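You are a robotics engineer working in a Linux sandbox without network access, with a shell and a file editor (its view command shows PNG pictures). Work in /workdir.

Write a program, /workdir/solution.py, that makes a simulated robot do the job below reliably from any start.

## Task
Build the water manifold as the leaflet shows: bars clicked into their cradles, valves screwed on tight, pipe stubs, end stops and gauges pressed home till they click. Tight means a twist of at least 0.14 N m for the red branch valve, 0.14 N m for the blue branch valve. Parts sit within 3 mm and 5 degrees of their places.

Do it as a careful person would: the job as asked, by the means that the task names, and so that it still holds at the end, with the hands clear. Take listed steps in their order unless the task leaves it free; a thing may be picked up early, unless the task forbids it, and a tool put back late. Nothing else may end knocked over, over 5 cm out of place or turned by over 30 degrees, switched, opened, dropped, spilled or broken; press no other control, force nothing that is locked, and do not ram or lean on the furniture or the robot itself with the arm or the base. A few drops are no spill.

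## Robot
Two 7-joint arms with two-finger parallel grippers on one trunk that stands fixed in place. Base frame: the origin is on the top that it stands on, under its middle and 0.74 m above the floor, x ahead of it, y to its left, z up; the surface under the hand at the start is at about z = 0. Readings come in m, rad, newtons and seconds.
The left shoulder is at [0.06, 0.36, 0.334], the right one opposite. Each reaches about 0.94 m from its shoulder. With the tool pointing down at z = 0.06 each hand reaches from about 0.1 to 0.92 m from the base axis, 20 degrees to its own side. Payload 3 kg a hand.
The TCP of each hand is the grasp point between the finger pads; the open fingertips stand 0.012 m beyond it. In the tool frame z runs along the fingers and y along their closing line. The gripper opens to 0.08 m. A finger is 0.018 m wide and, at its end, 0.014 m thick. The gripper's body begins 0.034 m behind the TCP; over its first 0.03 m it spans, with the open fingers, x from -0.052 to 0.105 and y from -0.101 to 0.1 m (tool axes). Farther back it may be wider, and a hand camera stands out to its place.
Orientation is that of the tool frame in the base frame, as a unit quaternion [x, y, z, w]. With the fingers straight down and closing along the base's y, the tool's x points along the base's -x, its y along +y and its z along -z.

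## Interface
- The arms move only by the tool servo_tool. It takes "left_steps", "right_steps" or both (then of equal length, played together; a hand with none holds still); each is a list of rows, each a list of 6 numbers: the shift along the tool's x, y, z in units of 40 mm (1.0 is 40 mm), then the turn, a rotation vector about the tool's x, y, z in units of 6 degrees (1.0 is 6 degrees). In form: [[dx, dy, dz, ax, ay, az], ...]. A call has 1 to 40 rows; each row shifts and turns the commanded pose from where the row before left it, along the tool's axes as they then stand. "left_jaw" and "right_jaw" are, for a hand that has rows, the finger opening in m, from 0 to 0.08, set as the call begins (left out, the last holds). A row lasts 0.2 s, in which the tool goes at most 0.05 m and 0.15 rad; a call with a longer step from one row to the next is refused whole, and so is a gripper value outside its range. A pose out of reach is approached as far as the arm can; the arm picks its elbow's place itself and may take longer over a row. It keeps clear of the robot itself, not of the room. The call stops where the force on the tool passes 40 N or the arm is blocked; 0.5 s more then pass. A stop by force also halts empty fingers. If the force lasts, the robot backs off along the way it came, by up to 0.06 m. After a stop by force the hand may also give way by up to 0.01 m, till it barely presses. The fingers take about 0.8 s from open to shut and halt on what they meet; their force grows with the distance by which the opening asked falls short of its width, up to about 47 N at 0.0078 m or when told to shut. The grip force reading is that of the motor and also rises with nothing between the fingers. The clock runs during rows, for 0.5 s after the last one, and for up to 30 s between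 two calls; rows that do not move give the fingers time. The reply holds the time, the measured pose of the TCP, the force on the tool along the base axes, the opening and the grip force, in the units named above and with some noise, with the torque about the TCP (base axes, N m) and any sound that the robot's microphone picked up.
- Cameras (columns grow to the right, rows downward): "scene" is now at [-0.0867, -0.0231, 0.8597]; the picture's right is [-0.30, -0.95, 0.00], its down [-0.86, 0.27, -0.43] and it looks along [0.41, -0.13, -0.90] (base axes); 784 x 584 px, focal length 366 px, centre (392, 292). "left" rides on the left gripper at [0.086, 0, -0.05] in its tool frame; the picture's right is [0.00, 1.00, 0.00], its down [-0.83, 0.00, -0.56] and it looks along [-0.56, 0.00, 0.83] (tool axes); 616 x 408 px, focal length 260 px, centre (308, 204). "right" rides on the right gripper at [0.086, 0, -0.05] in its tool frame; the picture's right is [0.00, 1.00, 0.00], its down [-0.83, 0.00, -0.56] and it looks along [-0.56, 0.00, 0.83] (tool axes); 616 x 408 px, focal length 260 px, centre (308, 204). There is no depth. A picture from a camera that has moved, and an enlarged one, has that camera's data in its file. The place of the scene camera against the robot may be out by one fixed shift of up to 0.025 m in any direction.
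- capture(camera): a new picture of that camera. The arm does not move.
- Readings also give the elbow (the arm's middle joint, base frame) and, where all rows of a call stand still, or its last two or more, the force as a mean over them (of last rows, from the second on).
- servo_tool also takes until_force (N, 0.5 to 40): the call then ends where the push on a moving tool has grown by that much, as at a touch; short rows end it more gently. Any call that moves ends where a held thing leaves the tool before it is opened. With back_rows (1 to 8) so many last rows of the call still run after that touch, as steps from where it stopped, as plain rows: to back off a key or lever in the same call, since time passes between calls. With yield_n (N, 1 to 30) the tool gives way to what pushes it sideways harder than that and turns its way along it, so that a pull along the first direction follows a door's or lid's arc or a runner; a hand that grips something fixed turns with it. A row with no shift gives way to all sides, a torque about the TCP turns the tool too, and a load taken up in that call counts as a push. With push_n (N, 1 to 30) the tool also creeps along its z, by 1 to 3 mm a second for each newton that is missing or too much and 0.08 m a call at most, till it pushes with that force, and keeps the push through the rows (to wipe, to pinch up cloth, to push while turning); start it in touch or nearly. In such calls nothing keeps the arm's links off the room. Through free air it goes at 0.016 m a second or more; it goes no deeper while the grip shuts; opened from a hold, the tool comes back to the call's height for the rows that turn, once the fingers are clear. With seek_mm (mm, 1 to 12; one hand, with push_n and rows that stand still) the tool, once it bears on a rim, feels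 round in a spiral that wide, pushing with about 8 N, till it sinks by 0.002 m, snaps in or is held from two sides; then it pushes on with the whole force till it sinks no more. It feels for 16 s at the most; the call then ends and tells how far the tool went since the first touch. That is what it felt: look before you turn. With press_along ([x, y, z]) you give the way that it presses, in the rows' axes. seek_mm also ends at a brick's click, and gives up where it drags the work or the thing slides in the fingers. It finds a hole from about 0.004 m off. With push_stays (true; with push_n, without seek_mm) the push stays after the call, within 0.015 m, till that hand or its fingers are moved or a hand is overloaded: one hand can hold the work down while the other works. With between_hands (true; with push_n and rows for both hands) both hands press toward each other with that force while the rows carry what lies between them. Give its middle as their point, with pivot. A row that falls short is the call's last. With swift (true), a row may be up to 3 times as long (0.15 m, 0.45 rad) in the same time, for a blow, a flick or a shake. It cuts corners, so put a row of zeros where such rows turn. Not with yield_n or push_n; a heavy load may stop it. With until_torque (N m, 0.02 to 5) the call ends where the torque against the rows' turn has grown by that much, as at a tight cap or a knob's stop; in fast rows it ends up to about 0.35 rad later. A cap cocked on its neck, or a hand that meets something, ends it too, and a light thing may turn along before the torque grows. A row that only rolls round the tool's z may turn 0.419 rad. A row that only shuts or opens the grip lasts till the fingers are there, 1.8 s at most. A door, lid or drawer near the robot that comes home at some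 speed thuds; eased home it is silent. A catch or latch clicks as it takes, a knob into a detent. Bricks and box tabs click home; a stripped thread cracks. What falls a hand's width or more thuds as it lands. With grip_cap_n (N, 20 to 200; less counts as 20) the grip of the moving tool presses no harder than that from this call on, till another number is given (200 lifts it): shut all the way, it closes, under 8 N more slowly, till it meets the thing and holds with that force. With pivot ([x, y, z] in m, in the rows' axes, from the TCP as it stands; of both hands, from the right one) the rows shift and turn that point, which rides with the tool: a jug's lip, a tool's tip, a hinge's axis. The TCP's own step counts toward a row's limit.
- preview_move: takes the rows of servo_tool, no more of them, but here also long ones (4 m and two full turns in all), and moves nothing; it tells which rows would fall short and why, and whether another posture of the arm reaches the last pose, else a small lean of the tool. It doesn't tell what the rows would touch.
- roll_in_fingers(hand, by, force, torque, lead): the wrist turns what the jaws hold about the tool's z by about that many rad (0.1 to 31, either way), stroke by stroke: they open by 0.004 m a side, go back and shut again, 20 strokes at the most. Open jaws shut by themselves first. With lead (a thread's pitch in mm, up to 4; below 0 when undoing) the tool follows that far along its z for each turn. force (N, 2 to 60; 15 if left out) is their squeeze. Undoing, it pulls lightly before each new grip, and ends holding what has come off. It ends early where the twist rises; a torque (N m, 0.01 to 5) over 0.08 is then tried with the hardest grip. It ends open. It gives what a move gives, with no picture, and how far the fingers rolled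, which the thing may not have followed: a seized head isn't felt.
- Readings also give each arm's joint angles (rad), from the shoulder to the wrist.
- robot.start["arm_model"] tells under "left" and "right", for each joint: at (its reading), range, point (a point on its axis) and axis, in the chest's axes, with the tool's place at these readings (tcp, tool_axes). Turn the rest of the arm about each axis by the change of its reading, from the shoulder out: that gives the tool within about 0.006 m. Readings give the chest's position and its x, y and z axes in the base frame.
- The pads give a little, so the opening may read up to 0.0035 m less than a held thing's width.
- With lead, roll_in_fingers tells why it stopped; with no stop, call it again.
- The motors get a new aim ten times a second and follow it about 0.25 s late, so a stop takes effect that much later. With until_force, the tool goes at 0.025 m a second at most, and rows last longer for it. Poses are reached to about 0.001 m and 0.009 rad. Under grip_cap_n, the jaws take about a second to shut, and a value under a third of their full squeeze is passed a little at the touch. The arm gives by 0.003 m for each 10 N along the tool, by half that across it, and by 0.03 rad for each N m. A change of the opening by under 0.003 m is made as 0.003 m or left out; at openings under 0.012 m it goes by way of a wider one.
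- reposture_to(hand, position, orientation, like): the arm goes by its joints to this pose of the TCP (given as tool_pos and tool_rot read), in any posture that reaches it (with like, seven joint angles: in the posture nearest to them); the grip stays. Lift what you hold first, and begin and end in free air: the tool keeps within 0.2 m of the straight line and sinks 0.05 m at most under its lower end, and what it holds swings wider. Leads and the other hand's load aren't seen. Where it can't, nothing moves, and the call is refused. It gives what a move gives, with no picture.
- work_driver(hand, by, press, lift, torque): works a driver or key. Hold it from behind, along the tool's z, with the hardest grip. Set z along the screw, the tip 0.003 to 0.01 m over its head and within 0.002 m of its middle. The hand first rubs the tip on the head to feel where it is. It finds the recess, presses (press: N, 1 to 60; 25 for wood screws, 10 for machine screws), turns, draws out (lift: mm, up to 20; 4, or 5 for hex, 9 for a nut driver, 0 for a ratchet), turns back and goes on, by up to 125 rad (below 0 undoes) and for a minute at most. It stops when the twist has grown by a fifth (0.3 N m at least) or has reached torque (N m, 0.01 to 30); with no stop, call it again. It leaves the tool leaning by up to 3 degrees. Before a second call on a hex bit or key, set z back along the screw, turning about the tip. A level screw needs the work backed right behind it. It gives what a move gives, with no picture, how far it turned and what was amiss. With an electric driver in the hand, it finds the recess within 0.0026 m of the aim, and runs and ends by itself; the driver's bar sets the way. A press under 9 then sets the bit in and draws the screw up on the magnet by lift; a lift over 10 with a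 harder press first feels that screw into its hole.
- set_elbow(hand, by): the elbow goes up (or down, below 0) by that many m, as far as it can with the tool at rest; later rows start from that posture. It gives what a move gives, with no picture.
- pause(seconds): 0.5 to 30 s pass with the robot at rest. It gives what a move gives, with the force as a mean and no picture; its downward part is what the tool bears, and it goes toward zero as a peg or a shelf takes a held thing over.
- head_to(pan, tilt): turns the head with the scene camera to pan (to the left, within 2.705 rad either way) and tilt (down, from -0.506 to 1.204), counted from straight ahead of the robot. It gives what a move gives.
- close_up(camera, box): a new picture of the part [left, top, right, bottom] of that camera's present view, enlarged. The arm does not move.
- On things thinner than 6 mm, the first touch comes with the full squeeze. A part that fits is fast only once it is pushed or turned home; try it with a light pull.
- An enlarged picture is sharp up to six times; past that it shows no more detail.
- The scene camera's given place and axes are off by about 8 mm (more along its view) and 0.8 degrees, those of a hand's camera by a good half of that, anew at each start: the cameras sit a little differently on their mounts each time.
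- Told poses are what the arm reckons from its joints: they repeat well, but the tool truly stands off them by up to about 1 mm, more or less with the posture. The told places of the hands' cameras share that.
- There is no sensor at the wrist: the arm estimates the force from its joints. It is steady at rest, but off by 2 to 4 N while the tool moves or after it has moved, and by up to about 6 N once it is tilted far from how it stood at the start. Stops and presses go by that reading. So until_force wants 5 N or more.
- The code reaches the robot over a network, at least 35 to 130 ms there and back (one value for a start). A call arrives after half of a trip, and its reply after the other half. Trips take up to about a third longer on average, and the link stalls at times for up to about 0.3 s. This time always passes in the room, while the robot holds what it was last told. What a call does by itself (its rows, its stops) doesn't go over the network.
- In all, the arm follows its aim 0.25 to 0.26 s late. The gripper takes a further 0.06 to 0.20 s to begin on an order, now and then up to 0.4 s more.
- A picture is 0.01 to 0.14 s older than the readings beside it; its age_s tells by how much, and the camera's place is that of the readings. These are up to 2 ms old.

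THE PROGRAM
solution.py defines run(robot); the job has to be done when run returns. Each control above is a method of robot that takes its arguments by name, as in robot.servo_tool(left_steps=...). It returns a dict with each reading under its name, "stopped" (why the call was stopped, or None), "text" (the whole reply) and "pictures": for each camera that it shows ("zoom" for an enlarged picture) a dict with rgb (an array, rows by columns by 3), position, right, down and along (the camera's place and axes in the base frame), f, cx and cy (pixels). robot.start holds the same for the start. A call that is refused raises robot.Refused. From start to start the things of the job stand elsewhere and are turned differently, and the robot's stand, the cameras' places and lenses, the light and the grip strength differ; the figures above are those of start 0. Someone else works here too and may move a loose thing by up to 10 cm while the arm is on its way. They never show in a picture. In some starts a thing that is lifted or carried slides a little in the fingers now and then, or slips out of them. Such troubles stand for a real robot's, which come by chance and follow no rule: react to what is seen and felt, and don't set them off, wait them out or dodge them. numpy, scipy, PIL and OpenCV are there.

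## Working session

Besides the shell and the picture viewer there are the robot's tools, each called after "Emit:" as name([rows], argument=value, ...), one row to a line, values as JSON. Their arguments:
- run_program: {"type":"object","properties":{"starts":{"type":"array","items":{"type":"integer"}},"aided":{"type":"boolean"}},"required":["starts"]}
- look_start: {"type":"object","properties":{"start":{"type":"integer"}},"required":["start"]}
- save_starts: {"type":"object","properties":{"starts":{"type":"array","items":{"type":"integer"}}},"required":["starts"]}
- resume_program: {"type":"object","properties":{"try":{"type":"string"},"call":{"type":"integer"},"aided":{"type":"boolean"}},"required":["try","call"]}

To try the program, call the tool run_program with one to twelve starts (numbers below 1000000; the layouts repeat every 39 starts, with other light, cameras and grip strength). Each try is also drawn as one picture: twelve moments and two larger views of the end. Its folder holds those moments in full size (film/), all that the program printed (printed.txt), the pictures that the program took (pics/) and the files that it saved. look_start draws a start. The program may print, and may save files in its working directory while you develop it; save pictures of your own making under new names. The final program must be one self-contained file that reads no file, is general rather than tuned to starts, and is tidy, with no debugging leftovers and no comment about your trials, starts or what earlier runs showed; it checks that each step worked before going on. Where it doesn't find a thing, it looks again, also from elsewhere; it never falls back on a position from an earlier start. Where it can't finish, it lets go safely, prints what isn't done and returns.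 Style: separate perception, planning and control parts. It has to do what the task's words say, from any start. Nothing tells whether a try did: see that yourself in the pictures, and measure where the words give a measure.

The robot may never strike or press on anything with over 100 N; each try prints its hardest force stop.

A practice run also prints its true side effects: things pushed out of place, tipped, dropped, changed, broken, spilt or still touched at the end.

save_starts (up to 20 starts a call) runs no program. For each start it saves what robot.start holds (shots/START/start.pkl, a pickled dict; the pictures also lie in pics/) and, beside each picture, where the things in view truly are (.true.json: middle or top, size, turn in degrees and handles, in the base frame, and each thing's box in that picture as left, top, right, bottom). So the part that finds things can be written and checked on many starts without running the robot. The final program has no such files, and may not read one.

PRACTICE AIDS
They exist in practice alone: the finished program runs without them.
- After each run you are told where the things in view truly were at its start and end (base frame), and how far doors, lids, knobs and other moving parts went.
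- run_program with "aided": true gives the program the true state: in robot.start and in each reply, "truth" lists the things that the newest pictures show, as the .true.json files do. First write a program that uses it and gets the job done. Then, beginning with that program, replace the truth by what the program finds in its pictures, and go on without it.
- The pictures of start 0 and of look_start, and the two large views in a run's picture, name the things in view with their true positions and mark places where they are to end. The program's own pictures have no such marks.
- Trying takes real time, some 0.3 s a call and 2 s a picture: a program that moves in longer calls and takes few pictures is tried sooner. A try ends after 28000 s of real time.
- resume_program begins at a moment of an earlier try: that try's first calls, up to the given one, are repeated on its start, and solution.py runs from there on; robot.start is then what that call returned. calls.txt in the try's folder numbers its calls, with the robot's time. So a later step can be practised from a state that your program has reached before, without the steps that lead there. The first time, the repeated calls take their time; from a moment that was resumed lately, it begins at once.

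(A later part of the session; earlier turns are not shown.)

```bash
cd /workdir && cat src/48_plan.py src/60_body.py
```

```text
# ======================================================================================
# Planning: the leaflet's steps, and the moves that take a part to its place
# ======================================================================================

# How far each part's lower end lies under the rim of what it goes on, when it is home.
DEPTHS = {"bar": 15.5 * MM, "valve": STUD_TOP - BAR_TOP, "short stub": 20 * MM, "long stub": 20 * MM,
          "end stop": 19.5 * MM, "gauge": 19.5 * MM}
PICK_LIFT = 0.07


@dataclass(eq=False)
class Place:
    """Where a part belongs, on which other place, and how far that step has got."""
    part: Thing
    base: "Place" = None
    done: bool = False

    @property
    def goals(self):
        """The poses that are as good as the part's own."""
        turns = {"bar": (0, np.pi), "valve": (0,)}.get(self.part.kind, ALL_ROUND)
        return self.part.pose @ spin(EZ, np.array(turns))


def leaflet_steps(board):
    """The places in the leaflet's order; the long stubs go at opposite ends of the two rows."""
    places = []

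    def add(kind, colour, pose, base):
        places.append(Place(Thing(kind, colour, pose), base))
        return places[-1]
    for colour, x in reversed(ROWS.items()):
        bar = add("bar", colour, board.pose @ shift(x, 0, CRADLE_FLOOR) @ spin(EZ, np.pi / 2), None)
        for k in (-1, 0, 1):
            valve = add("valve", colour, bar.part.pose @ shift(k * STUD_PITCH, 0, BAR_TOP) @ spin(EZ, np.pi / 2), bar)
            kind = "long stub" if k == (1 if colour == RED else -1) else "short stub"
            stub = add(kind, colour, valve.part.pose @ shift(z=VALVE_TOP - DEPTHS[kind]), valve)
            cap = ("gauge", WHITE) if kind == "long stub" else ("end stop", BRASS)
            add(*cap, stub.part.pose @ shift(z=LENGTHS[kind] - DEPTHS[cap[0]]), stub)
    return sorted(places, key=lambda p: list(DEPTHS).index(p.part.kind))


@dataclass
class Move:
    """One hand takes a thing and leaves it in a new pose; `way` is "mount", "carry" or "slide"."""
    thing: Thing
    grasp: Grasp
    pick: Station
    drop: Station
    way: str

    def __post_init__(self):
        self.hand = self.pick.hand
        self.hold = inverse(self.grasp.tool) @ self.thing.pose
        self.target = self.drop.tool @ self.hold
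        self.cost = self.grasp.cost + self.pick.cost + self.drop.cost


def lean_of(tools):
    return np.arccos(np.clip(-tools[..., 2, 2], -1, 1))


def unreadiness(pose):
    """How many quarter turns it takes to stand a thing up."""
    return int(pose[2, 2] < 0.8) + int(pose[2, 2] < -0.8)


def varied(moves, count=3):
    """The best few of some moves that differ in where or how they leave a thing."""
    found = []
    for move in sorted(moves, key=lambda m: m.cost):
        if len(found) < count and all(np.dot(gap(move.target, m.target), (12, 0.7)) > 1 for m in found):
            found.append(move)
    return found


def rested(thing, grasp, righted):
    """The tool pose that sets a thing down on the origin, turned toward upright or as it was; None if none does."""
    turn = np.eye(4)
    if righted and thing.axis[2] < -0.8:
        turn = spin(grasp.tool[:3, 1], -80 * DEG * np.sign(grasp.tool[2, 0]))
    elif righted:
        turn = spin(unit(np.cross(thing.axis, EZ)), np.arccos(thing.axis[2]))
    turn = spin(EZ, -heading((turn @ grasp.tool)[:3, 1])) @ turn
    tool, bottom = turn @ grasp.tool, carry(turn, thing.points)[:, 2].min()
    fall = max(bottom + TIP_GAP - carry(tool, Load(grasp.opening).shape.corners)[:, 2].min(), 0)
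    stands = thing.kind != "end stop" and not unreadiness(turn @ thing.pose)
    if fall > (1 if stands else 6) * MM or abs(tool[2, 1]) > 0.1 or lean_of(tool) > 70 * DEG:
        return None
    return shift(*-carry(turn, thing.middle)[:2], fall - bottom) @ tool


class Workspace:
    """What one hand can do with one thing among the others."""

    def __init__(self, planner, hand, thing, others):
        self.planner, self.hand, self.thing, self.others = planner, hand, thing, others
        self.room = planner.room(hand, others)

    def picks(self):
        """The grasps that the hand can get to, with their stations, the best first."""
        room, found = self.planner.room(self.hand, self.others + [self.thing]), []
        for opening, group in itertools.groupby(sorted(grasps(self.thing), key=lambda g: g.width), lambda g: g.opening):
            group = list(group)
            found += zip(group, self.planner.stations(room, [g.tool for g in group], opening, PICK_LIFT))
        return sorted((p for p in found if p[1]), key=lambda p: p[0].cost + p[1].cost)

    def moves(self, options, lift, way):
        """Moves for a list of options, each a grasp, its station, the tool pose to end in, and a cost."""
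        found = []
        for opening in {option[0].opening for option in options}:
            group = [option for option in options if option[0].opening == opening]
            drops = self.planner.stations(self.room, [option[2] for option in group], opening, lift)
            for (grasp, pick, _, cost), drop in zip(group, drops):
                if drop:
                    drop.cost += cost
                    found.append(Move(self.thing, grasp, pick, drop, way))
        return found

    def mountings(self, place, most_lean):
        options = [(grasp, pick, tool, 5 * lean_of(tool)) for grasp, pick in self.picks if grasp.lifts
                   for tool in place.goals @ inverse(self.thing.pose) @ grasp.tool
                   if lean_of(tool) < most_lean and abs(tool[2, 1]) < 0.1]
        return sorted(self.moves(options[:150], DEPTHS[self.thing.kind] + 0.03, "mount"), key=lambda m: m.cost)[:2]

    def spots(self, fitters, count=8):
        """Open places in easy reach of this arm and of one that goes on from there, with their costs."""
        def stretch(arm):
            return ((np.linalg.norm(grid - arm.foot[:2], axis=1) - 0.45) / 0.2) ** 2
        scene = self.planner.scene
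        grid = np.stack(np.meshgrid(*(np.arange(a, b, 0.02) for a, b in zip(*scene.bench))), -1).reshape(-1, 2)
        grid = grid[within(grid, scene.bench, 0.09) & (grid[:, 0] > 0.17)]
        free = KDTree(self.room.points[:, :2]).query(grid)[0]
        cost = 4 * np.exp(-(free - 0.04) / 0.04) + np.linalg.norm(grid - self.thing.middle[:2], axis=1)
        cost += stretch(self.room.arm) + np.min([stretch(arm) for arm in fitters or [self.room.arm]], axis=0)
        cost[free < 0.04] = np.inf
        found = []
        while len(found) < count and np.isfinite(cost.min()):
            found.append((np.r_[grid[cost.argmin()], 0], cost.min()))
            cost[np.linalg.norm(grid - found[-1][0][:2], axis=1) < 0.09] = np.inf
        if self.thing.kind == "bar" and fitters:
            found += [(carry(scene.board.pose, (0, y, BOARD_TOP)), 2.0) for y in (0, 0.04, -0.04)]
        return found

    def set_downs(self, righted, fitters):
        rests = [(grasp, pick, rested(self.thing, grasp, righted)) for grasp, pick in self.picks if grasp.lifts]
        rests = [(*r, 15 * max(lean_of(r[2]) - 56 * DEG, 0)) for r in rests if r[2] is not None]
        options, spots = [], self.spots(fitters) if rests else []
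        for grasp, pick, rest, steep in sorted(rests, key=lambda r: r[0].cost + r[1].cost + r[3])[:4]:
            points = Load(grasp.opening, self.thing, inverse(grasp.tool) @ self.thing.pose).points
            for (spot, cost), yaw in itertools.product(spots, ALL_ROUND[::2]):
                tool = shift(*spot) @ spin(EZ, yaw) @ rest
                placed = carry(tool, points)
                free = self.room.nearest(placed[placed[:, 2] > spot[2] * 2.2], 0.06).min()
                if free > 0.012 and within(placed, self.room.bench, 0.04).all():
                    options.append((grasp, pick, tool, steep + cost + 2 * np.exp(-(free - 0.012) / 0.015)))
        return varied(self.moves(options, 0.05, "carry"))

    def slides(self):
        """Moves that pull the thing along the bench into the open."""
        options, arm = [], self.room.arm
        for grasp, pick in self.picks[:2]:
            load = Load(grasp.width, self.thing, inverse(grasp.tool) @ self.thing.pose)
            low = pick.posture[None]
            for height in np.linspace(PICK_LIFT, 0, 4):
                low, _ = arm.follow(low, raised(grasp.tool, height)[None])
            steps = np.array([(d * flat(a), turn) for d in (0.05, 0.1, 0.16) for a in ALL_ROUND[::2]
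                              for turn in (0, 0.5, -0.5)], dtype=object)
            offsets, turns = np.stack(steps[:, 0]), steps[:, 1].astype(float)
            q, ok = np.repeat(low, len(steps), 0), np.ones(len(steps), bool)
            least = min(self.room.nearest(self.thing.points).min() - 1 * MM, 6 * MM)
            for share in np.linspace(0, 1, 13)[1:]:
                tools = frame(p=share * offsets) @ spin(EZ, share * turns, grasp.tool[:3, 3]) @ grasp.tool
                q, reached = arm.follow(q, tools)
                points = carry(tools, load.points)
                free = self.room.nearest(points).min(1)
                ok &= reached & (arm.margin(q) > 0.02) & (self.room.link_clearance(q, load) > 0) & (free > least)
                ok &= (self.room.hand_clearance(tools, load)[0] > 2 * MM) & within(points, self.room.bench, 0.02).all(1)
            options += [(grasp, pick, tool, 4 * np.exp(-room / 0.015)) for tool, room in zip(tools[ok], free[ok])]
        return varied(self.moves(options, 0.05, "slide"), 4)

    def passable(self, move):
        """Whether the thing can be taken from the one station to the other."""
        load = Load(move.grasp.width, move.thing, move.hold)
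        return move.way == "slide" or Router(self.room, load, move.pick.posture, move.drop.posture).route() is not None


class Planner:
    """Chooses the next move from what is known of the room."""

    def __init__(self, arms, scene, posture_of):
        self.arms, self.scene, self.posture_of, self.shunned = arms, scene, posture_of, []

    def room(self, hand, things):
        return Room(self.arms[hand], things, self.arms[other(hand)].balls(PARKED), self.scene.bench)

    def stations(self, room, tools, opening, lift):
        """Stations for some tool poses; those near ones that did not work out cost more."""
        found = stations(room, np.array(tools).reshape(-1, 4, 4), Load(opening), lift, self.posture_of(room.arm.hand))
        for station, bad in itertools.product(filter(None, found), self.shunned):
            distance, angle = gap(station.tool, bad.tool)
            station.cost += 3 * (station.hand == bad.hand and distance < 0.03 and angle < 0.5)
        return found

    def over(self, point, others, opening, lift=0.05):
        """For each hand, its stations that point straight down at a point."""
        tools = frame(pointing_down(ALL_ROUND), point)
        return {hand: list(filter(None, self.stations(self.room(hand, others), tools, opening, lift))) for hand in HANDS}

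    def fitters(self, place, others):
        """The arms that can work at a place."""
        found = self.over(carry(place.part.pose, TOP_GRIPS[place.part.kind][0] * EZ), others, 0.04)
        return [self.arms[hand] for hand in HANDS if len(found[hand]) > 3]

    def plan(self, thing, place, others, spare):
        """The first move of a thing's way to its place, with up to `spare` moves that only shift it.

        Without a place, the thing is just put out of the way.
        """
        spaces = {hand: Workspace(self, hand, thing, others) for hand in HANDS}

        def first(moves_of, left=None):
            for move in sorted((m for space in spaces.values() for m in moves_of(space)), key=lambda m: m.cost):
                if spaces[move.hand].passable(move) and (left is None or not place or self.plan(
                        Thing(thing.kind, thing.colour, move.target), place, others, left)):
                    return move
            return None
        heavy = thing.kind in ("bar", "valve")
        move = place and first(lambda space: space.mountings(place, (31 if heavy else 63) * DEG))
        if move or (standing(thing) and not spare):
            return move
        fitters = self.fitters(place, others) if place else []
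        if not standing(thing) and thing.kind not in LENGTHS:
            move = first(lambda space: space.set_downs(True, fitters), spare)
        if not move and place and thing.kind == "bar":
            move = first(lambda space: space.mountings(place, 63 * DEG))
        if not move and spare:
            move = first(lambda space: space.set_downs(False, fitters), spare - 1) or first(Workspace.slides, spare - 1)
        return move

    def next_move(self, place):
        """A move for the handiest part of the right kind, else one that clears a neighbour away."""
        parts = [t for t in self.scene.loose if (t.kind, t.colour) == (place.part.kind, place.part.colour)]
        parts.sort(key=lambda t: (unreadiness(t.pose), np.linalg.norm(t.middle - place.part.middle)))
        neighbours = [t for t in self.scene.loose if t.kind != "rack" and not t.racked and t not in parts and any(
            np.linalg.norm(t.middle - part.middle) < 0.06 + part.shape.radius + t.shape.radius for part in parts)]
        tries = [(t, place, spare) for spare in (0, 1, 2) for t in parts] + [(t, None, 1) for t in neighbours]
        moves = (self.plan(thing, goal, without(self.scene.things, thing), spare) for thing, goal, spare in tries)
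        return next(filter(None, moves), None)

    def hemmed_in(self, places):
        """The loose parts by the board that the manifold will keep the hands from, once it has grown."""
        board, order = self.scene.board, list(DEPTHS)
        for thing in [t for t in self.scene.loose if t.kind in ("valve", "end stop", "gauge")]:
            if board.shape.distance(carry(inverse(board.pose), thing.points)).min() < 0.09:
                built = self.scene.fixed + [p.part for p in places if order.index(p.part.kind) <= order.index(thing.kind)]
                if not any(g.cost + s.cost < 8 for hand in HANDS for g, s in Workspace(self, hand, thing, built).picks):
                    yield thing


# ======================================================================================
# Control: the robot's calls
# ======================================================================================

class Setback(Exception):
    """A step did not work out, and the job may go on another way."""


class Body:
    """Moves the arms and keeps their newest readings."""

    def __init__(self, robot):
        self.robot, self.reading, self.reply, self.sounds = robot, dict(robot.start), {}, ""
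        self.arms = {hand: Arm(robot.start, hand) for hand in HANDS}

    def call(self, name, **arguments):
        self.reply = getattr(self.robot, name)(**arguments)
        self.reading.update(self.reply)
        self.sounds += str(self.reply.get("heard", ""))
        return self.reply

    def heard(self, sound):
        """Whether a sound has come since it was last asked for."""
        came, self.sounds = sound in self.sounds, self.sounds.replace(sound, "")
        return came

    def tool(self, hand):
        return frame(Rotation.from_quat(self.reading[hand + "_tool_rot"]).as_matrix(), self.reading[hand + "_tool_pos"])

    def posture(self, hand):
        return np.array(self.reading[hand + "_joint angles"])

    def width(self, hand):
        return self.reading[hand + "_gripper_width"]

    def force(self, hand):
        return np.array(self.reply.get(hand + "_mean force", self.reading[hand + "_force"]))

    def balls(self, hand):
        return self.arms[hand].balls(self.posture(hand))

    def rest(self, seconds=0.5):
        self.call("pause", seconds=seconds)

    def rows(self, hand, poses, step, turn):
        """Servo rows through a list of poses."""
        rows, here = [], self.tool(hand)
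        for goal in poses:
            distance, angle = gap(here, goal)
            for pose in between(here, goal, int(max(distance / step, angle / turn)) + 1):
                move = inverse(here) @ pose
                rows.append([*move[:3, 3] / (40 * MM), *rotvec(move[:3, :3]) / (6 * DEG)])
                here = pose
        return np.array(rows).tolist()

    def servo(self, hand, rows, jaw=None, **options):
        if jaw is not None:
            options[hand + "_jaw"] = float(jaw)
        return self.call("servo_tool", **{hand + "_steps": rows}, **options)

    def glide(self, hand, *poses, step=0.02, turn=0.1, still=0, **options):
        """Moves the tool on straight lines; tells why it was stopped, if it was."""
        rows = self.rows(hand, poses, step, turn) + [[0.0] * 6] * still
        for first in range(0, len(rows), 40):
            stopped = self.servo(hand, rows[first:first + 40], **options)["stopped"]
            if stopped:
                return stopped
        return None

    def stay(self, hand, rows=1, **options):
        return self.servo(hand, [[0.0] * 6] * rows, **options)

    def settle(self, hand, goal):
        """Takes out what the tool still stands off a pose."""
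        for _ in range(3):
            distance, angle = gap(self.tool(hand), goal)
            if (distance < 0.3 * MM and angle < 0.003) or self.glide(hand, goal, step=0.005, still=2):
                break

    def nudge(self, hand, offset):
        """Shifts the commanded pose by an offset in the base frame, and waits for the force to settle."""
        return self.glide(hand, shift(*offset) @ self.tool(hand), step=3 * MM, still=3)

    def set_jaws(self, hand, opening):
        if abs(self.width(hand) - opening) > 3 * MM:
            self.stay(hand, jaw=opening)

    def swing(self, hand, posture, tool=None, splits=2):
        """Goes by the joints to a posture, by halves where the robot finds no way at once."""
        arm = self.arms[hand]
        goal = arm.tool_pose(posture) if tool is None else tool
        try:
            reply = self.call("reposture_to", hand=hand, position=goal[:3, 3].tolist(), like=posture.tolist(),
                              orientation=Rotation.from_matrix(goal[:3, :3]).as_quat().tolist())
        except self.robot.Refused as refusal:
            if not splits:
                raise Setback(f"the {hand} arm can't get there: {refusal}") from refusal
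            self.swing(hand, (self.posture(hand) + posture) / 2, None, splits - 1)
            return self.swing(hand, posture, tool, splits - 1)
        if reply["stopped"]:
            raise Setback(f"the {hand} arm was stopped: {reply['stopped']}")
        return None

    def travel(self, hand, route, tool=None):
        """Follows a route of postures in legs that are nearly straight for the tool."""
        arm, legs = self.arms[hand], []
        for a, b in zip(route, route[1:]):
            for n in range(1, 9):
                ends = a + np.linspace(0, 1, 2 * n + 1)[:, None] * (b - a)
                places = arm.tool_pose(ends)[:, :3, 3]
                bulge = np.linalg.norm(places[1::2] - (places[:-1:2] + places[2::2]) / 2, axis=1)
                if bulge.max() < 0.04 and np.abs(b - a)[:6].max() / n < 1.3:
                    break
            legs += list(ends[2::2])
        for k, posture in enumerate(legs):
            self.swing(hand, posture, tool if k == len(legs) - 1 else None)

    def picture(self, hand, box=None):
        if box is None:
            return self.robot.capture(camera=hand)["pictures"][hand]
        return self.robot.close_up(camera=hand, box=[float(v) for v in box])["pictures"]["zoom"]

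    def fine_picture(self, hand):
        """The whole view at twice its size, put together from four enlarged quarters."""
        h, w = np.array(self.robot.start["pictures"][hand]["rgb"].shape[:2]) / 2
        quarters = [[self.picture(hand, (x, y, x + w, y + h)) for x in (0, w)] for y in (0, h)]
        return {**quarters[0][0], "rgb": np.vstack([np.hstack([q["rgb"] for q in row]) for row in quarters])}
```

```bash
cd /workdir && cat src/62_pilot.py src/70_skills.py
```

```text
# ======================================================================================
# Control: getting about and looking round
# ======================================================================================

class Pilot:
    """Takes the hands to places along free ways, one at a time, and looks from there."""

    def __init__(self, body):
        self.body = body
        self.scene = Scene([arm.foot for arm in body.arms.values()])
        self.cameras = {h: Camera(body.reading["pictures"][h], body.tool(h)) for h in HANDS}

    def room(self, hand, other_posture=None):
        arms = self.body.arms
        posture = self.body.posture(other(hand)) if other_posture is None else other_posture
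        return Room(arms[hand], self.scene.things + self.scene.unseen, arms[other(hand)].balls(posture), self.scene.bench)

    def move(self, hand, posture, tool=None, load=None):
        load = load or Load(self.body.width(hand))
        route = Router(self.room(hand), load, self.body.posture(hand), posture).route()
        if route is None:
            raise Setback(f"the {hand} arm has no free way")
        self.body.travel(hand, route, tool)

    def park(self, hand):
        if np.abs(self.body.posture(hand) - PARKED).max() > 0.2:
            self.move(hand, PARKED)

    def go(self, station, load=None):
        self.park(other(station.hand))
        self.move(station.hand, station.posture, station.hover, load)

    def shot(self, hand, picture):
        own = self.body.balls(hand)[:len(ARM_BALLS)]
        return Shot(picture, self.body.width(hand), np.concatenate([own, self.body.balls(other(hand))]))

    def reach(self, hand, tools):
        """Takes a hand to the handiest of some tool poses, if it can get to one."""
        load = Load(self.body.width(hand))
        station = cheapest(stations(self.room(hand, PARKED), tools, load, 0.0, self.body.posture(hand)))
        if station is None:
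            return False
        try:
            self.go(station)
        except Setback:
            return False
        self.body.rest()
        return True

    def shoot_over(self, hand, places, height=0.45):
        """Pictures straight down from above those of the places that the hand gets to."""
        return [self.shot(hand, self.body.fine_picture(hand)) for x, y in places
                if self.reach(hand, self.cameras[hand].overhead((x, y, height), ALL_ROUND))]

    def find_board(self):
        """Looks down on the middle of the bench till the board is seen."""
        for hand, x, y in (("left", 0.33, 0.0), ("left", 0.3, 0.2), ("right", 0.3, -0.2), ("right", 0.4, 0.0)):
            camera = self.cameras[hand]
            for shot in self.shoot_over(hand, [(x, y)], 0.5):
                camera.cast = colour_cast([shot.picture])
                found = discover([camera.view(shot)], [("board", WOOD)], self.scene.fixed, ((0.05, -0.6), (0.6, 0.6)))
                if found:
                    return found[0]
        raise Setback("the board is nowhere to be seen")

    def sweep(self, hand, offset=(0, 0)):
        """Pictures of one hand's half of the bench."""
        side, y = self.body.arms[hand].side, self.scene.board.middle[1]
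        places = [(0.2, y + side * 0.12), (0.42, y + side * 0.12), (0.52, y + side * 0.42), (0.27, y + side * 0.45)]
        return self.shoot_over(hand, np.add(places + [(0.08, side * 0.62)] * int(side * y > -0.15), offset))

    def circle(self, hand):
        """Pictures of the board from all sides."""
        above = self.scene.board.middle + 0.15 * EZ
        return [self.shot(hand, self.body.picture(hand)) for yaw in ALL_ROUND[3::6]
                if self.reach(hand, frame(pointing_down(yaw + np.array([0, -20, 20]) * DEG), above))]

    def survey(self):
        """Finds the board, learns how the cameras sit, and finds all that is on the bench."""
        scene, wide = self.scene, []
        scene.set_board(self.find_board())
        for hand, camera in self.cameras.items():
            far, near = self.sweep(hand), self.circle(hand)
            if far + near:
                camera.cast = colour_cast([shot.picture for shot in far + near])
                views = [camera.view(shot) for shot in far + near]
                camera.mount = calibrate(views, scene.board, [])
                wide += views[:len(far)]
        leaflet = find_leaflet(wide, scene.board)
        scene.fixed += [leaflet] if leaflet else []
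        scene.update(wide)
        scene.unseen = [] if leaflet else scene.unseen[1:]

    def look(self, hand, close=False):
        """What a hand's camera shows now; `close` adds an enlarged view of what is before the fingers."""
        self.body.rest()
        pictures = [self.body.picture(hand)]
        if close:
            h, w = pictures[0]["rgb"].shape[:2]
            pictures.append(self.body.picture(hand, (0.25 * w, 0.35 * h, 0.75 * w, 0.85 * h)))
        return [self.cameras[hand].view(self.shot(hand, picture)) for picture in pictures]

    def look_over(self, place):
        """Looks down on the things round a place."""
        for hand in sorted(HANDS, key=lambda h: abs(np.linalg.norm(self.body.arms[h].foot - place) - 0.4)):
            self.body.set_jaws(hand, 0.08)
            for offset in ((0, 0), (0.08, 0), (0.16, 0), (-0.1, 0)):
                for shot in self.shoot_over(hand, [place[:2] + offset], 0.38):
                    return self.scene.update([self.cameras[hand].view(shot)], place, 0.22)
        return None

    def look_everywhere(self, offset):
        for hand, camera in self.cameras.items():
            self.body.set_jaws(hand, 0.08)
        self.scene.update([camera.view(shot) for hand, camera in self.cameras.items() for shot in self.sweep(hand, offset)])


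# ======================================================================================
# Control: handling the parts
# ======================================================================================

THREAD_TURNS, THREAD_PITCH = 3, 1.5 * MM
TWIST = 0.35  # N m, well over what counts as tight
GIVE = np.array([0.12, 0.12, 0.3]) * MM  # how far the arm yields for each newton


class Fitter:
    """Takes parts, sets them down, puts them on, presses them home and screws them tight."""

    def __init__(self, pilot, planner):
        self.pilot, self.planner = pilot, planner
        self.body, self.scene = pilot.body, pilot.scene
        self.move = self.hold = None  # the move whose part is in a hand, and how it sits there

    # --- Taking and leaving -----------------------------------------------------------

    def approach(self, move):
        """Goes over a part and looks; gives the tool pose to take it in, or None if things have changed."""
        hand, thing, planned = move.hand, move.thing, move.thing.pose
        self.body.set_jaws(hand, move.grasp.opening)
        self.pilot.go(move.pick)
        self.scene.update(self.pilot.look(hand), thing.middle, 0.1)
        tool = thing.pose @ inverse(planned) @ move.grasp.tool
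        distance, angle = gap(tool, move.grasp.tool)
        if thing in self.scene.loose and distance < 8 * MM and angle < 10 * DEG and np.isfinite(
                crowding(self.pilot.room(hand), tool[None], Load(move.grasp.opening), PICK_LIFT, 1 * MM)[0]):
            return tool
        return None

    def lower(self, hand, tool, force=9):
        """Brings the tool gently to a pose; gives how far above it a touch stopped it."""
        stopped = self.body.glide(hand, tool, until_force=force)
        if stopped and self.body.tool(hand)[2, 3] - tool[2, 3] > 2 * MM:
            before = self.body.force(hand)[2]
            self.body.stay(hand, 2)
            if max(before, self.body.force(hand)[2]) < 3:
                stopped = self.body.glide(hand, tool, until_force=force)
        return max(self.body.tool(hand)[2, 3] - tool[2, 3], 0.0) if stopped else 0.0

    def lift(self, hand, height):
        return self.body.glide(hand, raised(self.body.tool(hand), height), step=0.012)

    def take(self, move, tool):
        body, hand = self.body, move.hand
        body.glide(hand, raised(tool, PICK_LIFT), still=1)
        if self.lower(hand, raised(tool, 1 * MM)) > 2 * MM:
            raise Setback(f"something is in the way to the {move.thing}")
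        body.settle(hand, tool)
        body.stay(hand, jaw=0.0)
        if abs(body.width(hand) + 1 * MM - move.grasp.width) > 4.5 * MM:
            body.stay(hand, jaw=move.grasp.opening)
            raise Setback(f"the fingers missed the {move.thing}")
        self.scene.loose.remove(move.thing)
        self.move, self.hold = move, inverse(tool) @ move.thing.pose
        if move.way != "slide":
            self.lift(hand, PICK_LIFT)
        self.check_grip()

    def check_grip(self):
        if self.body.width(self.move.hand) < self.move.grasp.width - 9 * MM:
            raise Setback(f"the {self.move.thing} slipped out of the fingers")

    def held(self):
        return Thing(self.move.thing.kind, self.move.thing.colour, self.body.tool(self.move.hand) @ self.hold)

    def bring(self, station):
        self.pilot.go(station, Load(self.body.width(station.hand), self.move.thing, self.hold))
        self.check_grip()

    def study_hold(self):
        """Sees how the part sits in the fingers; gives the views."""
        hand = self.move.hand
        views = self.pilot.look(hand, close=True)
        self.check_grip()
        part = self.held()
        if fit_in_hand(part, self.body.tool(hand), views, self.scene.things) > 0.2:
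            self.hold = inverse(self.body.tool(hand)) @ part.pose
        return views

    def release(self, lift):
        """Opens the fingers and raises the hand; gives the pose that the part was left in."""
        move, pose = self.move, self.held().pose
        self.body.stay(move.hand, jaw=move.grasp.opening)
        self.move = None
        self.lift(move.hand, lift)
        return pose

    def set_down(self, station, target):
        """Leaves the held part in a pose on the bench."""
        move, hand = self.move, self.move.hand
        self.bring(station)
        self.scene.update(self.study_hold(), target[:3, 3], 0.1, [self.held()])
        floor = carry(target, move.thing.shape.corners)[:, 2].min()
        for tool in [*between(station.tool, target @ inverse(self.hold), 3)[::-1], station.tool]:
            tool = raised(tool, floor - 0.5 * MM - carry(tool @ self.hold, move.thing.shape.corners)[:, 2].min())
            fall = 1 * MM - carry(tool, Load(move.grasp.opening).shape.corners)[:, 2].min()
            if fall <= 0:
                break
        tool = raised(tool, max(fall, 0))
        self.body.glide(hand, raised(tool, station.lift), still=1)
        zero = self.body.force(hand)
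        if self.lower(hand, tool) > 10 * MM and not (move.thing.racked and self.seek(hand, tool) < 10 * MM):
            raise Setback(f"something is where the {move.thing} was to go")
        self.bear(hand, zero, 1)
        self.leave(station.lift)

    def leave(self, lift):
        """Lets go of a part on the bench, and looks how it came to rest."""
        thing, hand = self.move.thing, self.move.hand
        thing.pose = at_rest(thing.kind, self.release(lift), self.scene.board)
        self.scene.loose.append(thing)
        self.scene.update(self.pilot.look(hand), thing.middle, 0.1)

    def slide(self, move):
        stopped = self.body.glide(move.hand, raised(move.target @ inverse(self.hold), 0.5 * MM), step=0.008, turn=0.05,
                                  until_force=20)
        self.leave(move.drop.lift)
        if stopped:
            raise Setback(f"the {move.thing} would not slide")

    # --- Putting on -------------------------------------------------------------------

    def aim(self, place):
        """Looks at the held part and at what it goes on; gives the tool pose that has the part home."""
        views, nominal = self.study_hold(), place.base.part if place.base else self.scene.board
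        base = Thing(nominal.kind, nominal.colour, nominal.pose)
        turn = 0.0 if base.kind in ROUND else 0.1 if base.kind == "valve" else 0.004
        others = without(self.scene.things, nominal) + [self.held()]
        if fit(base, views, others, frame(p=base.middle), (1.5 * MM, 1.5 * MM, 0, 0, 0, turn)) < 0.15:
            raise Setback(f"the {nominal} is not where it was put")
        moved = base.pose @ inverse(nominal.pose) if base.kind != "valve" else frame(p=base.pose[:3, 3] - nominal.pose[:3, 3])
        return moved @ self.move.target @ inverse(self.hold)

    def seek(self, hand, home):
        """Feels round for the hole; gives how far above home the tool then is."""
        tool = self.body.tool(hand)
        self.body.stay(hand, 3, push_n=10, seek_mm=5, press_along=(-tool[2, :3]).tolist())
        return self.body.tool(hand)[2, 3] - home[2, 3]

    def put_on(self, place):
        """Brings the held part down into its place; gives the force reading that means no touch."""
        body, hand, kind = self.body, self.move.hand, place.part.kind
        depth, rests = DEPTHS[kind], THREAD_TURNS * THREAD_PITCH if kind == "valve" else 1 * MM
        sunk = 4 * MM if kind == "bar" else (depth + rests) / 2
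        self.bring(self.move.drop)
        for _ in range(3):
            for height in (18 * MM, 5 * MM):
                home = self.aim(place)
                if gap(home, self.move.drop.tool)[1] > 20 * DEG:
                    raise Setback(f"the {place.part} has turned in the fingers")
                body.glide(hand, raised(home, depth + height), step=0.008, still=2, until_force=12)
            body.settle(hand, raised(home, depth + 5 * MM))
            body.stay(hand, 2)
            zero = body.force(hand)
            body.heard("snap")
            if self.lower(hand, raised(home, rests - 3 * MM)) + rests - 3 * MM < sunk or self.seek(hand, home) < sunk:
                self.check_grip()
                return zero
            self.lift(hand, depth + 0.015 - body.tool(hand)[2, 3] + home[2, 3])
        raise Setback(f"the {place.part} does not go in")

    def bear(self, hand, zero, wanted):
        """Makes the hand press down with a force, giving way sideways, unless a click comes first."""
        for _ in range(5):
            excess = self.body.force(hand) - zero - wanted * EZ
            if abs(excess[2]) < 2 and np.linalg.norm(excess[:2]) < 5:
                break
            if self.body.nudge(hand, GIVE * excess) or (wanted > 5 and "snap" in self.body.sounds):
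                break

    def press(self, hand, zero, most):
        """Presses down harder and harder till it clicks, and tells whether it did."""
        for wanted in np.linspace(12, most, 6):
            if "snap" not in self.body.sounds:
                self.bear(hand, zero, wanted - max(zero[2], 0))
        return self.body.heard("snap")

    def mount(self, place):
        """Puts the held part on; one that clicks is then done."""
        hand, lift = self.move.hand, self.move.drop.lift
        zero = self.put_on(place)
        if place.part.kind == "valve":
            self.bear(hand, zero, 6)
        else:
            place.done = self.press(hand, zero, 34)
        self.bear(hand, zero, 1)
        self.scene.mounted.append(place.part)
        self.release(lift)

    # --- Making fast ------------------------------------------------------------------

    def go_over(self, point, opening):
        """Takes the handiest hand over a point on the manifold, fingers down; gives its station."""
        found = self.planner.over(point, self.scene.things, opening)
        options = found["left"] + found["right"]
        for option in options:
            option.cost += 0.3 * option.posture[6] ** 2
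        station = cheapest(options)
        if station is None:
            raise Setback("no hand gets over the manifold")
        self.planner.shunned.append(station)
        self.body.set_jaws(station.hand, opening)
        self.pilot.go(station)
        self.planner.shunned.pop()
        return station

    def press_home(self, part):
        """Presses on a mounted part with the shut fingers, and tells whether it clicked."""
        top = carry(part.pose, part.shape.corners[:, 2].max() * EZ) + 12 * MM * EZ
        station = self.go_over(top + 4 * MM * EZ, 0.0)
        hand = station.hand
        self.body.stay(hand, 2)
        zero = self.body.force(hand)
        self.body.heard("snap")
        short = self.lower(hand, raised(station.tool, -8 * MM))
        clicked = 0 < short < 12 * MM and self.press(hand, zero, 37)
        if 0 < short < 12 * MM and not clicked:
            self.body.nudge(hand, -3 * MM * EZ)
            clicked = self.body.heard("snap")
        self.lift(hand, 0.06)
        return clicked

    def study_valve(self, hand, valve):
        """A valve on its stud, as a hand above it sees it."""
        views, rated = self.pilot.look(hand, close=True), []
        others = without(self.scene.things, valve)
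        for yaw, turns in itertools.product(ALL_ROUND[::3], (0, THREAD_TURNS)):
            seen = Thing(valve.kind, valve.colour, valve.pose @ shift(z=turns * THREAD_PITCH) @ spin(EZ, yaw))
            fit(seen, views[1:], others, seen.pose, (0.7 * MM, 0.7 * MM, 2 * MM, 0, 0, 0.3))
            rated.append((agreement(seen, views[1:], others)[0], seen))
        return max(rated, key=lambda r: r[0])

    def screw(self, place):
        """Turns a valve down its thread till the twist rises."""
        body, valve = self.body, place.part
        grip = carry(valve.pose, (VALVE_TOP + THREAD_TURNS * THREAD_PITCH) * EZ)
        station = self.go_over(grip, 0.04)
        hand = station.hand
        score, seen = self.study_valve(hand, valve)
        if score < 0.4:
            raise Setback(f"the {valve} is not on its stud")
        tool = frame(station.tool[:3, :3], (*seen.pose[:2, 3], grip[2]))
        if self.lower(hand, tool) > 2 * MM:
            raise Setback(f"something is in the way to the {valve}")
        body.settle(hand, tool)
        whole, rolled = 2 * np.pi * THREAD_TURNS, 0.0
        for _ in range(8):
            reply = body.call("roll_in_fingers", hand=hand, by=max(whole - rolled, 0) + 1.5, force=60, torque=TWIST,
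                              lead=THREAD_PITCH / MM)
            rolled += reply["fingers rolled"]
            if "twist" in str(reply["stopped"]) and rolled > whole - 0.4:
                place.done = True
                break
            if rolled > whole + 2 * np.pi:
                break
        body.set_jaws(hand, 0.04)
        self.lift(hand, 0.05)
        self.study_valve(hand, valve)
```

```bash
cd /workdir && cat src/80_job.py dev/trace.py dev/lim.py dev/mkt.sh dev/common.py
```

```text
# ======================================================================================
# The job
# ======================================================================================

class Job:
    """Works through the leaflet, and deals with what goes wrong on the way."""

    def __init__(self, robot):
        self.body = Body(robot)
        self.pilot = Pilot(self.body)
        self.scene = self.pilot.scene
        self.planner = Planner(self.body.arms, self.scene, self.body.posture)
        self.fitter = Fitter(self.pilot, self.planner)
        self.places = []

    def carry_out(self, move, place=None):
        """Makes a move, unless the look before it shows that it has to be planned anew."""
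        fitter = self.fitter
        try:
            tool = fitter.approach(move)
            if tool is None:
                if move.thing not in self.scene.loose and self.scene.missing():
                    self.pilot.look_over(move.thing.middle)
                return
            fitter.take(move, tool)
            if move.way == "mount":
                fitter.mount(place)
            elif move.way == "slide":
                fitter.slide(move)
            else:
                fitter.set_down(move.drop, move.target)
        except Setback as setback:
            self.planner.shunned.append(move.drop if fitter.move else move.pick)
            self.recover(move.hand, setback)

    def recover(self, hand, setback):
        """Puts back what a hand still holds, gets it clear, and looks how things stand."""
        fitter, where = self.fitter, self.body.tool(hand)[:3, 3]
        if where[2] < 0.25:
            fitter.lift(hand, 0.04)
        if fitter.move and self.body.width(hand) > 5 * MM:
            where = fitter.move.thing.middle
            try:
                fitter.set_down(fitter.move.pick, fitter.move.thing.pose)
            except Setback:
                self.let_go()
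        fitter.move = None
        self.pilot.look_over(where)

    def let_go(self):
        """Lowers a held part onto whatever is under it, and opens the fingers."""
        fitter = self.fitter
        if fitter.move:
            hand = fitter.move.hand
            tool = self.body.tool(hand)
            if self.body.width(hand) > 5 * MM:
                fitter.lower(hand, raised(tool, -fitter.held().points[:, 2].min()))
            fitter.release(0.08)

    def fetch(self, place):
        """Gets a part to its place."""
        offsets = iter([(0, 0), (0.06, 0.06), (-0.04, -0.06)])
        for _ in range(14):
            if place.part in self.scene.mounted:
                return
            move = self.planner.next_move(place)
            if move:
                self.carry_out(move, place)
            elif (offset := next(offsets, None)) is not None:
                self.pilot.look_everywhere(offset)
            else:
                return

    def fasten(self, place):
        """Makes a mounted part fast."""
        for _ in range(3):
            if place.done or place.part not in self.scene.mounted:
                return
            try:
                if place.part.kind == "valve":
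                    self.fitter.screw(place)
                else:
                    place.done = self.fitter.press_home(place.part)
            except Setback as setback:
                self.recover(min(HANDS, key=lambda h: self.body.tool(h)[2, 3]), setback)

    def work(self):
        self.pilot.survey()
        self.places = leaflet_steps(self.scene.board)
        for thing in list(self.planner.hemmed_in(self.places)):
            move = thing in self.scene.loose and self.planner.plan(thing, None, without(self.scene.things, thing), 1)
            if move:
                self.carry_out(move)
        for place in self.places:
            if place.base is None or place.base.done:
                self.fetch(place)
                self.fasten(place)

    def finish(self):
        """Gets the hands clear, and tells what is left undone."""
        self.let_go()
        for hand in HANDS:
            try:
                self.pilot.park(hand)
            except Setback:
                self.fitter.lift(hand, 0.1)
        undone = [str(place.part) for place in self.places if not place.done]
        print("Not done: " + ", ".join(undone) if undone or not self.places else "The manifold is built.")


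def run(robot):
    job = Job(robot)
    try:
        job.work()
    except (Setback, robot.Refused) as trouble:
        print(f"The work had to stop: {trouble}")
    job.finish()


# ---------------- development tracing ----------------
import time,pickle,traceback,os
_L=open('log.txt','w');_J={}
def _log(*a):
    t=_J['job'].body.reading['t'] if _J else 0
    print('%6.1f #%d'%(t,_J.get('n',0)),*a,file=_L,flush=True)
def _mm(v): return np.round(np.asarray(v)*1000,1).tolist()
def _dg(v): return np.round(np.asarray(v)/DEG,1).tolist()
def _d(A,B):
    D=inverse(A)@B;return _mm(D[:3,3]),_dg(rotvec(D[:3,:3]))
def _wrap(cls,name,before=None,after=None):
    old=getattr(cls,name)
    def new(self,*a,**k):
        c=before(self,*a,**k) if before else None
        r=old(self,*a,**k)
        if after: after(self,c,r,*a,**k)
        return r
    setattr(cls,name,new)
def _wire(v,things,name):
    im=np.ascontiguousarray(v.rgb[...,::-1])
    for t in things:
        P,n,i=outline(v,t,things,count=500)
        for u in v.project(P).round().astype(int): im[u[1],u[0]]=(0,255,0)
    cv2.imwrite('o%04d_%s.jpg'%(_J['n'],name),im)
class _R:
    def __init__(s,r): s.r=r;s.start=r.start;s.Refused=r.Refused
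    def __getattr__(s,n):
        f=getattr(s.r,n)
        def g(**k):
            _J['n']=_J.get('n',0)+1
            try: r=f(**k)
            except s.r.Refused as e: _log('REFUSED',n,e);raise
            if n=='roll_in_fingers' or r.get('heard') or r.get('stopped'):
                h=k.get('hand') or ('left' if 'left_steps' in k else 'right')
                st=str(r.get('stopped'));st=st.replace('the force on the tool changed by as much as was asked','touch').split(';')[0][-70:]
                _log('   ',n[:5],st,'heard',r.get('heard'),'pos',_mm(r.get(h+'_tool_pos',0)),'F',r.get(h+'_force'),'w',r.get(h+'_gripper_width'),*(('rolled',r.get('fingers rolled'),r.get('strokes'),'M',r.get(h+'_moment')) if n[0:2]=='ro' else ()))
            return r
        return g
def _scene(j): return [(t.kind,t.colour,t.pose) for t in j.scene.things]
_wrap(Pilot,'survey',None,lambda s,c,r:(_log('survey',len(s.scene.loose),'missing',dict(s.scene.missing()),'board',_mm(s.scene.board.pose[:3,3]),[_d(np.eye(4),c.mount) for c in s.cameras.values()]),pickle.dump(_scene(s),open('scene.pkl','wb'))))
_wrap(Pilot,'look_over',lambda s,p:_log('LOOK_OVER',_mm(p)))
_wrap(Pilot,'look_everywhere',lambda s,p:_log('LOOK_EVERYWHERE',dict(s.scene.missing())))
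_wrap(Planner,'next_move',lambda s,p:time.process_time(),lambda s,c,m,p:(_log('PLAN',p.part,'%.0fs'%(time.process_time()-c),*((m.hand,m.way,m.thing,_mm(m.thing.middle),'w',_mm(m.grasp.width),'lean',_dg([lean_of(m.pick.tool),lean_of(m.drop.tool)]),'to',_mm(m.drop.tool[:3,3]),'cost %.1f'%m.cost) if m else ('NONE',))),pickle.dump(_scene(s),open('scene_last.pkl','wb'))))
def _upd(s,c,r,views,*a):
    new=[t for t in s.loose if t not in c];gone=[t for t in c if t not in s.loose]
    if a and (new or gone):
        _log('  update new',[(str(t),_mm(t.middle),round(t.axis[2],1)) for t in new],'gone',[(str(t),_mm(t.middle)) for t in gone]);_wire(views[0],s.things,'upd')
_wrap(Scene,'update',lambda s,*a:list(s.loose),_upd)
_wrap(Fitter,'approach',None,lambda s,c,r,m:_log('  approach',None if r is None else _d(m.grasp.tool,r)))
_wrap(Fitter,'take',None,lambda s,c,r,m,t:_log('  took w',s.body.width(m.hand),s.body.reading[m.hand+'_gripper_force']))
_fih=fit_in_hand
def fit_in_hand(thing,tool,views,others):
    p=thing.pose;r=_fih(thing,tool,views,others);D=inverse(tool)@thing.pose@inverse(p)@tool
    _log('  hold %.2f'%r,_mm(D[:3,3]),_dg(rotvec(D[:3,:3])));_J['views']=views;_wire(views[-1],[thing]+others,'hold');return r
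def _aim(s,c,r,p):
    _J['home']=r;part=r@s.hold;_log('  aim part-nominal',_mm(part[:3,3]-p.part.pose[:3,3]),'tool',_mm(r[:3,3]))
_wrap(Fitter,'aim',None,_aim)
_wrap(Fitter,'seek',None,lambda s,c,r,h,home:_log('  SEEK left',_mm(r),_mm(s.body.tool(h)[:3,3]-home[:3,3])))
_wrap(Fitter,'press',None,lambda s,c,r,h,z,m:_log('  press',r,'F',(s.body.force(h)-z).round(0).tolist(),'zero',z.round(0).tolist()))
def _rel(s,lift):
    if s.move.way=='mount' and 'home' in _J: _log('  release at home+',_mm(s.body.tool(s.move.hand)[:3,3]-_J['home'][:3,3]),_d(_J['home'],s.body.tool(s.move.hand))[1])
_wrap(Fitter,'release',_rel)
_wrap(Fitter,'press_home',lambda s,p:_log('PRESS_HOME',p))
_wrap(Fitter,'study_valve',None,lambda s,c,r,h,v:_log('  valve %.2f'%r[0],*_d(v.pose,r[1].pose)))
_wrap(Job,'recover',lambda s,h,e:_log('SETBACK',h,e))
def run(robot):
    t0=time.time();job=_J['job']=Job(_R(robot))
    try: job.work()
    except Exception as e: _log('CRASH',traceback.format_exc());print('CRASH',repr(e))
    job.finish();_log('END',[str(p.part) for p in job.places if not p.done],'real',round(time.time()-t0),'cpu',round(time.process_time()))
_ls=leaflet_steps
def leaflet_steps(b): return [p for p in _ls(b) if p.part.kind=='bar' or (p.part.colour in(BLUE,WHITE,BRASS) and p.part.pose[0,3]>b.pose[0,3] and p.part.pose[1,3]<b.pose[1,3]+.04)]
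#!/bin/bash
# traced build; optional extra file
cd /workdir; cat src/*.py dev/trace.py $1 > solution.py; python3 -m pyflakes solution.py 2>/dev/null | head; python3 -c "import ast;ast.parse(open('solution.py').read())"
import sys,glob,json,pickle,time,os
sys.path.insert(0,'/workdir/dev')
from mont import mont,lab
for _f in sorted(glob.glob('/workdir/src/*.py')): exec(compile(open(_f).read(),_f,'exec'))
def loadpic(f):
    f=f.rsplit('.',1)[0] if f.endswith(('.png','.json')) else f
    d=json.load(open(f+'.json'))
    d={k:(np.array(v) if isinstance(v,list) else v) for k,v in d.items()}
    d['rgb']=np.ascontiguousarray(cv2.imread(f+'.png')[...,::-1]);return d
PAL=np.array([[60,90,60],[110,150,190],[0,220,255],[0,0,255],[255,60,0],[255,255,255],[110,110,110],[255,0,255]],float)
def showclass(v): return (np.moveaxis(v.share,0,-1)/255@PAL[:7]).clip(0,255).astype('u1')
def overlay(v,things,im=None,others=None,col=(0,255,0),k=1):
    im=np.ascontiguousarray(v.rgb[...,::-1]) if im is None else im
    if k!=1 and im.shape[1]==v.size[0]: im=cv2.resize(im,None,fx=k,fy=k,interpolation=cv2.INTER_CUBIC)
    for t in things:
        P,n,i=outline(v,t,others or things,count=900)
        for u in (v.project(P)+.5)*k-.5: im[int(round(u[1])),int(round(u[0]))]=col
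    return im
def wire(v,things,im=None,col=(255,0,255),k=1):
    im=np.ascontiguousarray(v.rgb[...,::-1]) if im is None else im
    if k!=1 and im.shape[1]==v.size[0]: im=cv2.resize(im,None,fx=k,fy=k,interpolation=cv2.INTER_CUBIC)
    for t in things:
        for s in t.shape.solids:
            c=carry(t.pose,s.corners)
            if v.local(c)[:,2].min()<0.005: continue
            u=cv2.convexHull(((v.project(c)+.5)*k-.5).astype('f4'))
            cv2.polylines(im,[(u*16).astype('i4')],True,col,1,cv2.LINE_AA,4)
    return im
def load_survey(d):
    D=pickle.load(open(d+'/survey.pkl','rb'))
    shots={h:[[Shot(dict(p,rgb=cv2.imdecode(p['rgb'],1)),o,b) for p,o,b in l] for l in D['shots'][h]] for h in HANDS}
    cams={}
    for h in HANDS:
        c=Camera.__new__(Camera);c.on_tool=D['on_tool'][h];c.mount=np.eye(4);c.cast=0.;cams[h]=c
    return D,shots,cams
def truth_of(s):
    out=[]
    for f in glob.glob('/workdir/shots/%d/pics/*.true.json'%(s%39)):
        for t in json.load(open(f))['things']:
            if not any(u['name']==t['name'] and np.linalg.norm(np.subtract(u['centre'],t['centre']))<0.005 for u in out): out.append(t)
    return out
def kind_of(name):
    w=name.split();return {'bar':'bar','valve':'valve','stub':w[0]+' stub','stop':'end stop','gauge':'gauge','holder':'rack'}.get(w[-1])
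def draw(things,k=500):
    im=np.zeros((int(.95*k),int(1.9*k),3),'u1');f=lambda p:np.c_[(0.95-p[:,1])*k,(0.82-p[:,0])*k]
    for t in things:
        for s in t.shape.solids:
            cv2.polylines(im,[(cv2.convexHull(f(carry(t.pose,s.corners)).astype('f4'))*16).astype('i4')],True,PAL[s.colour].tolist(),1,cv2.LINE_AA,4)
    return im
```

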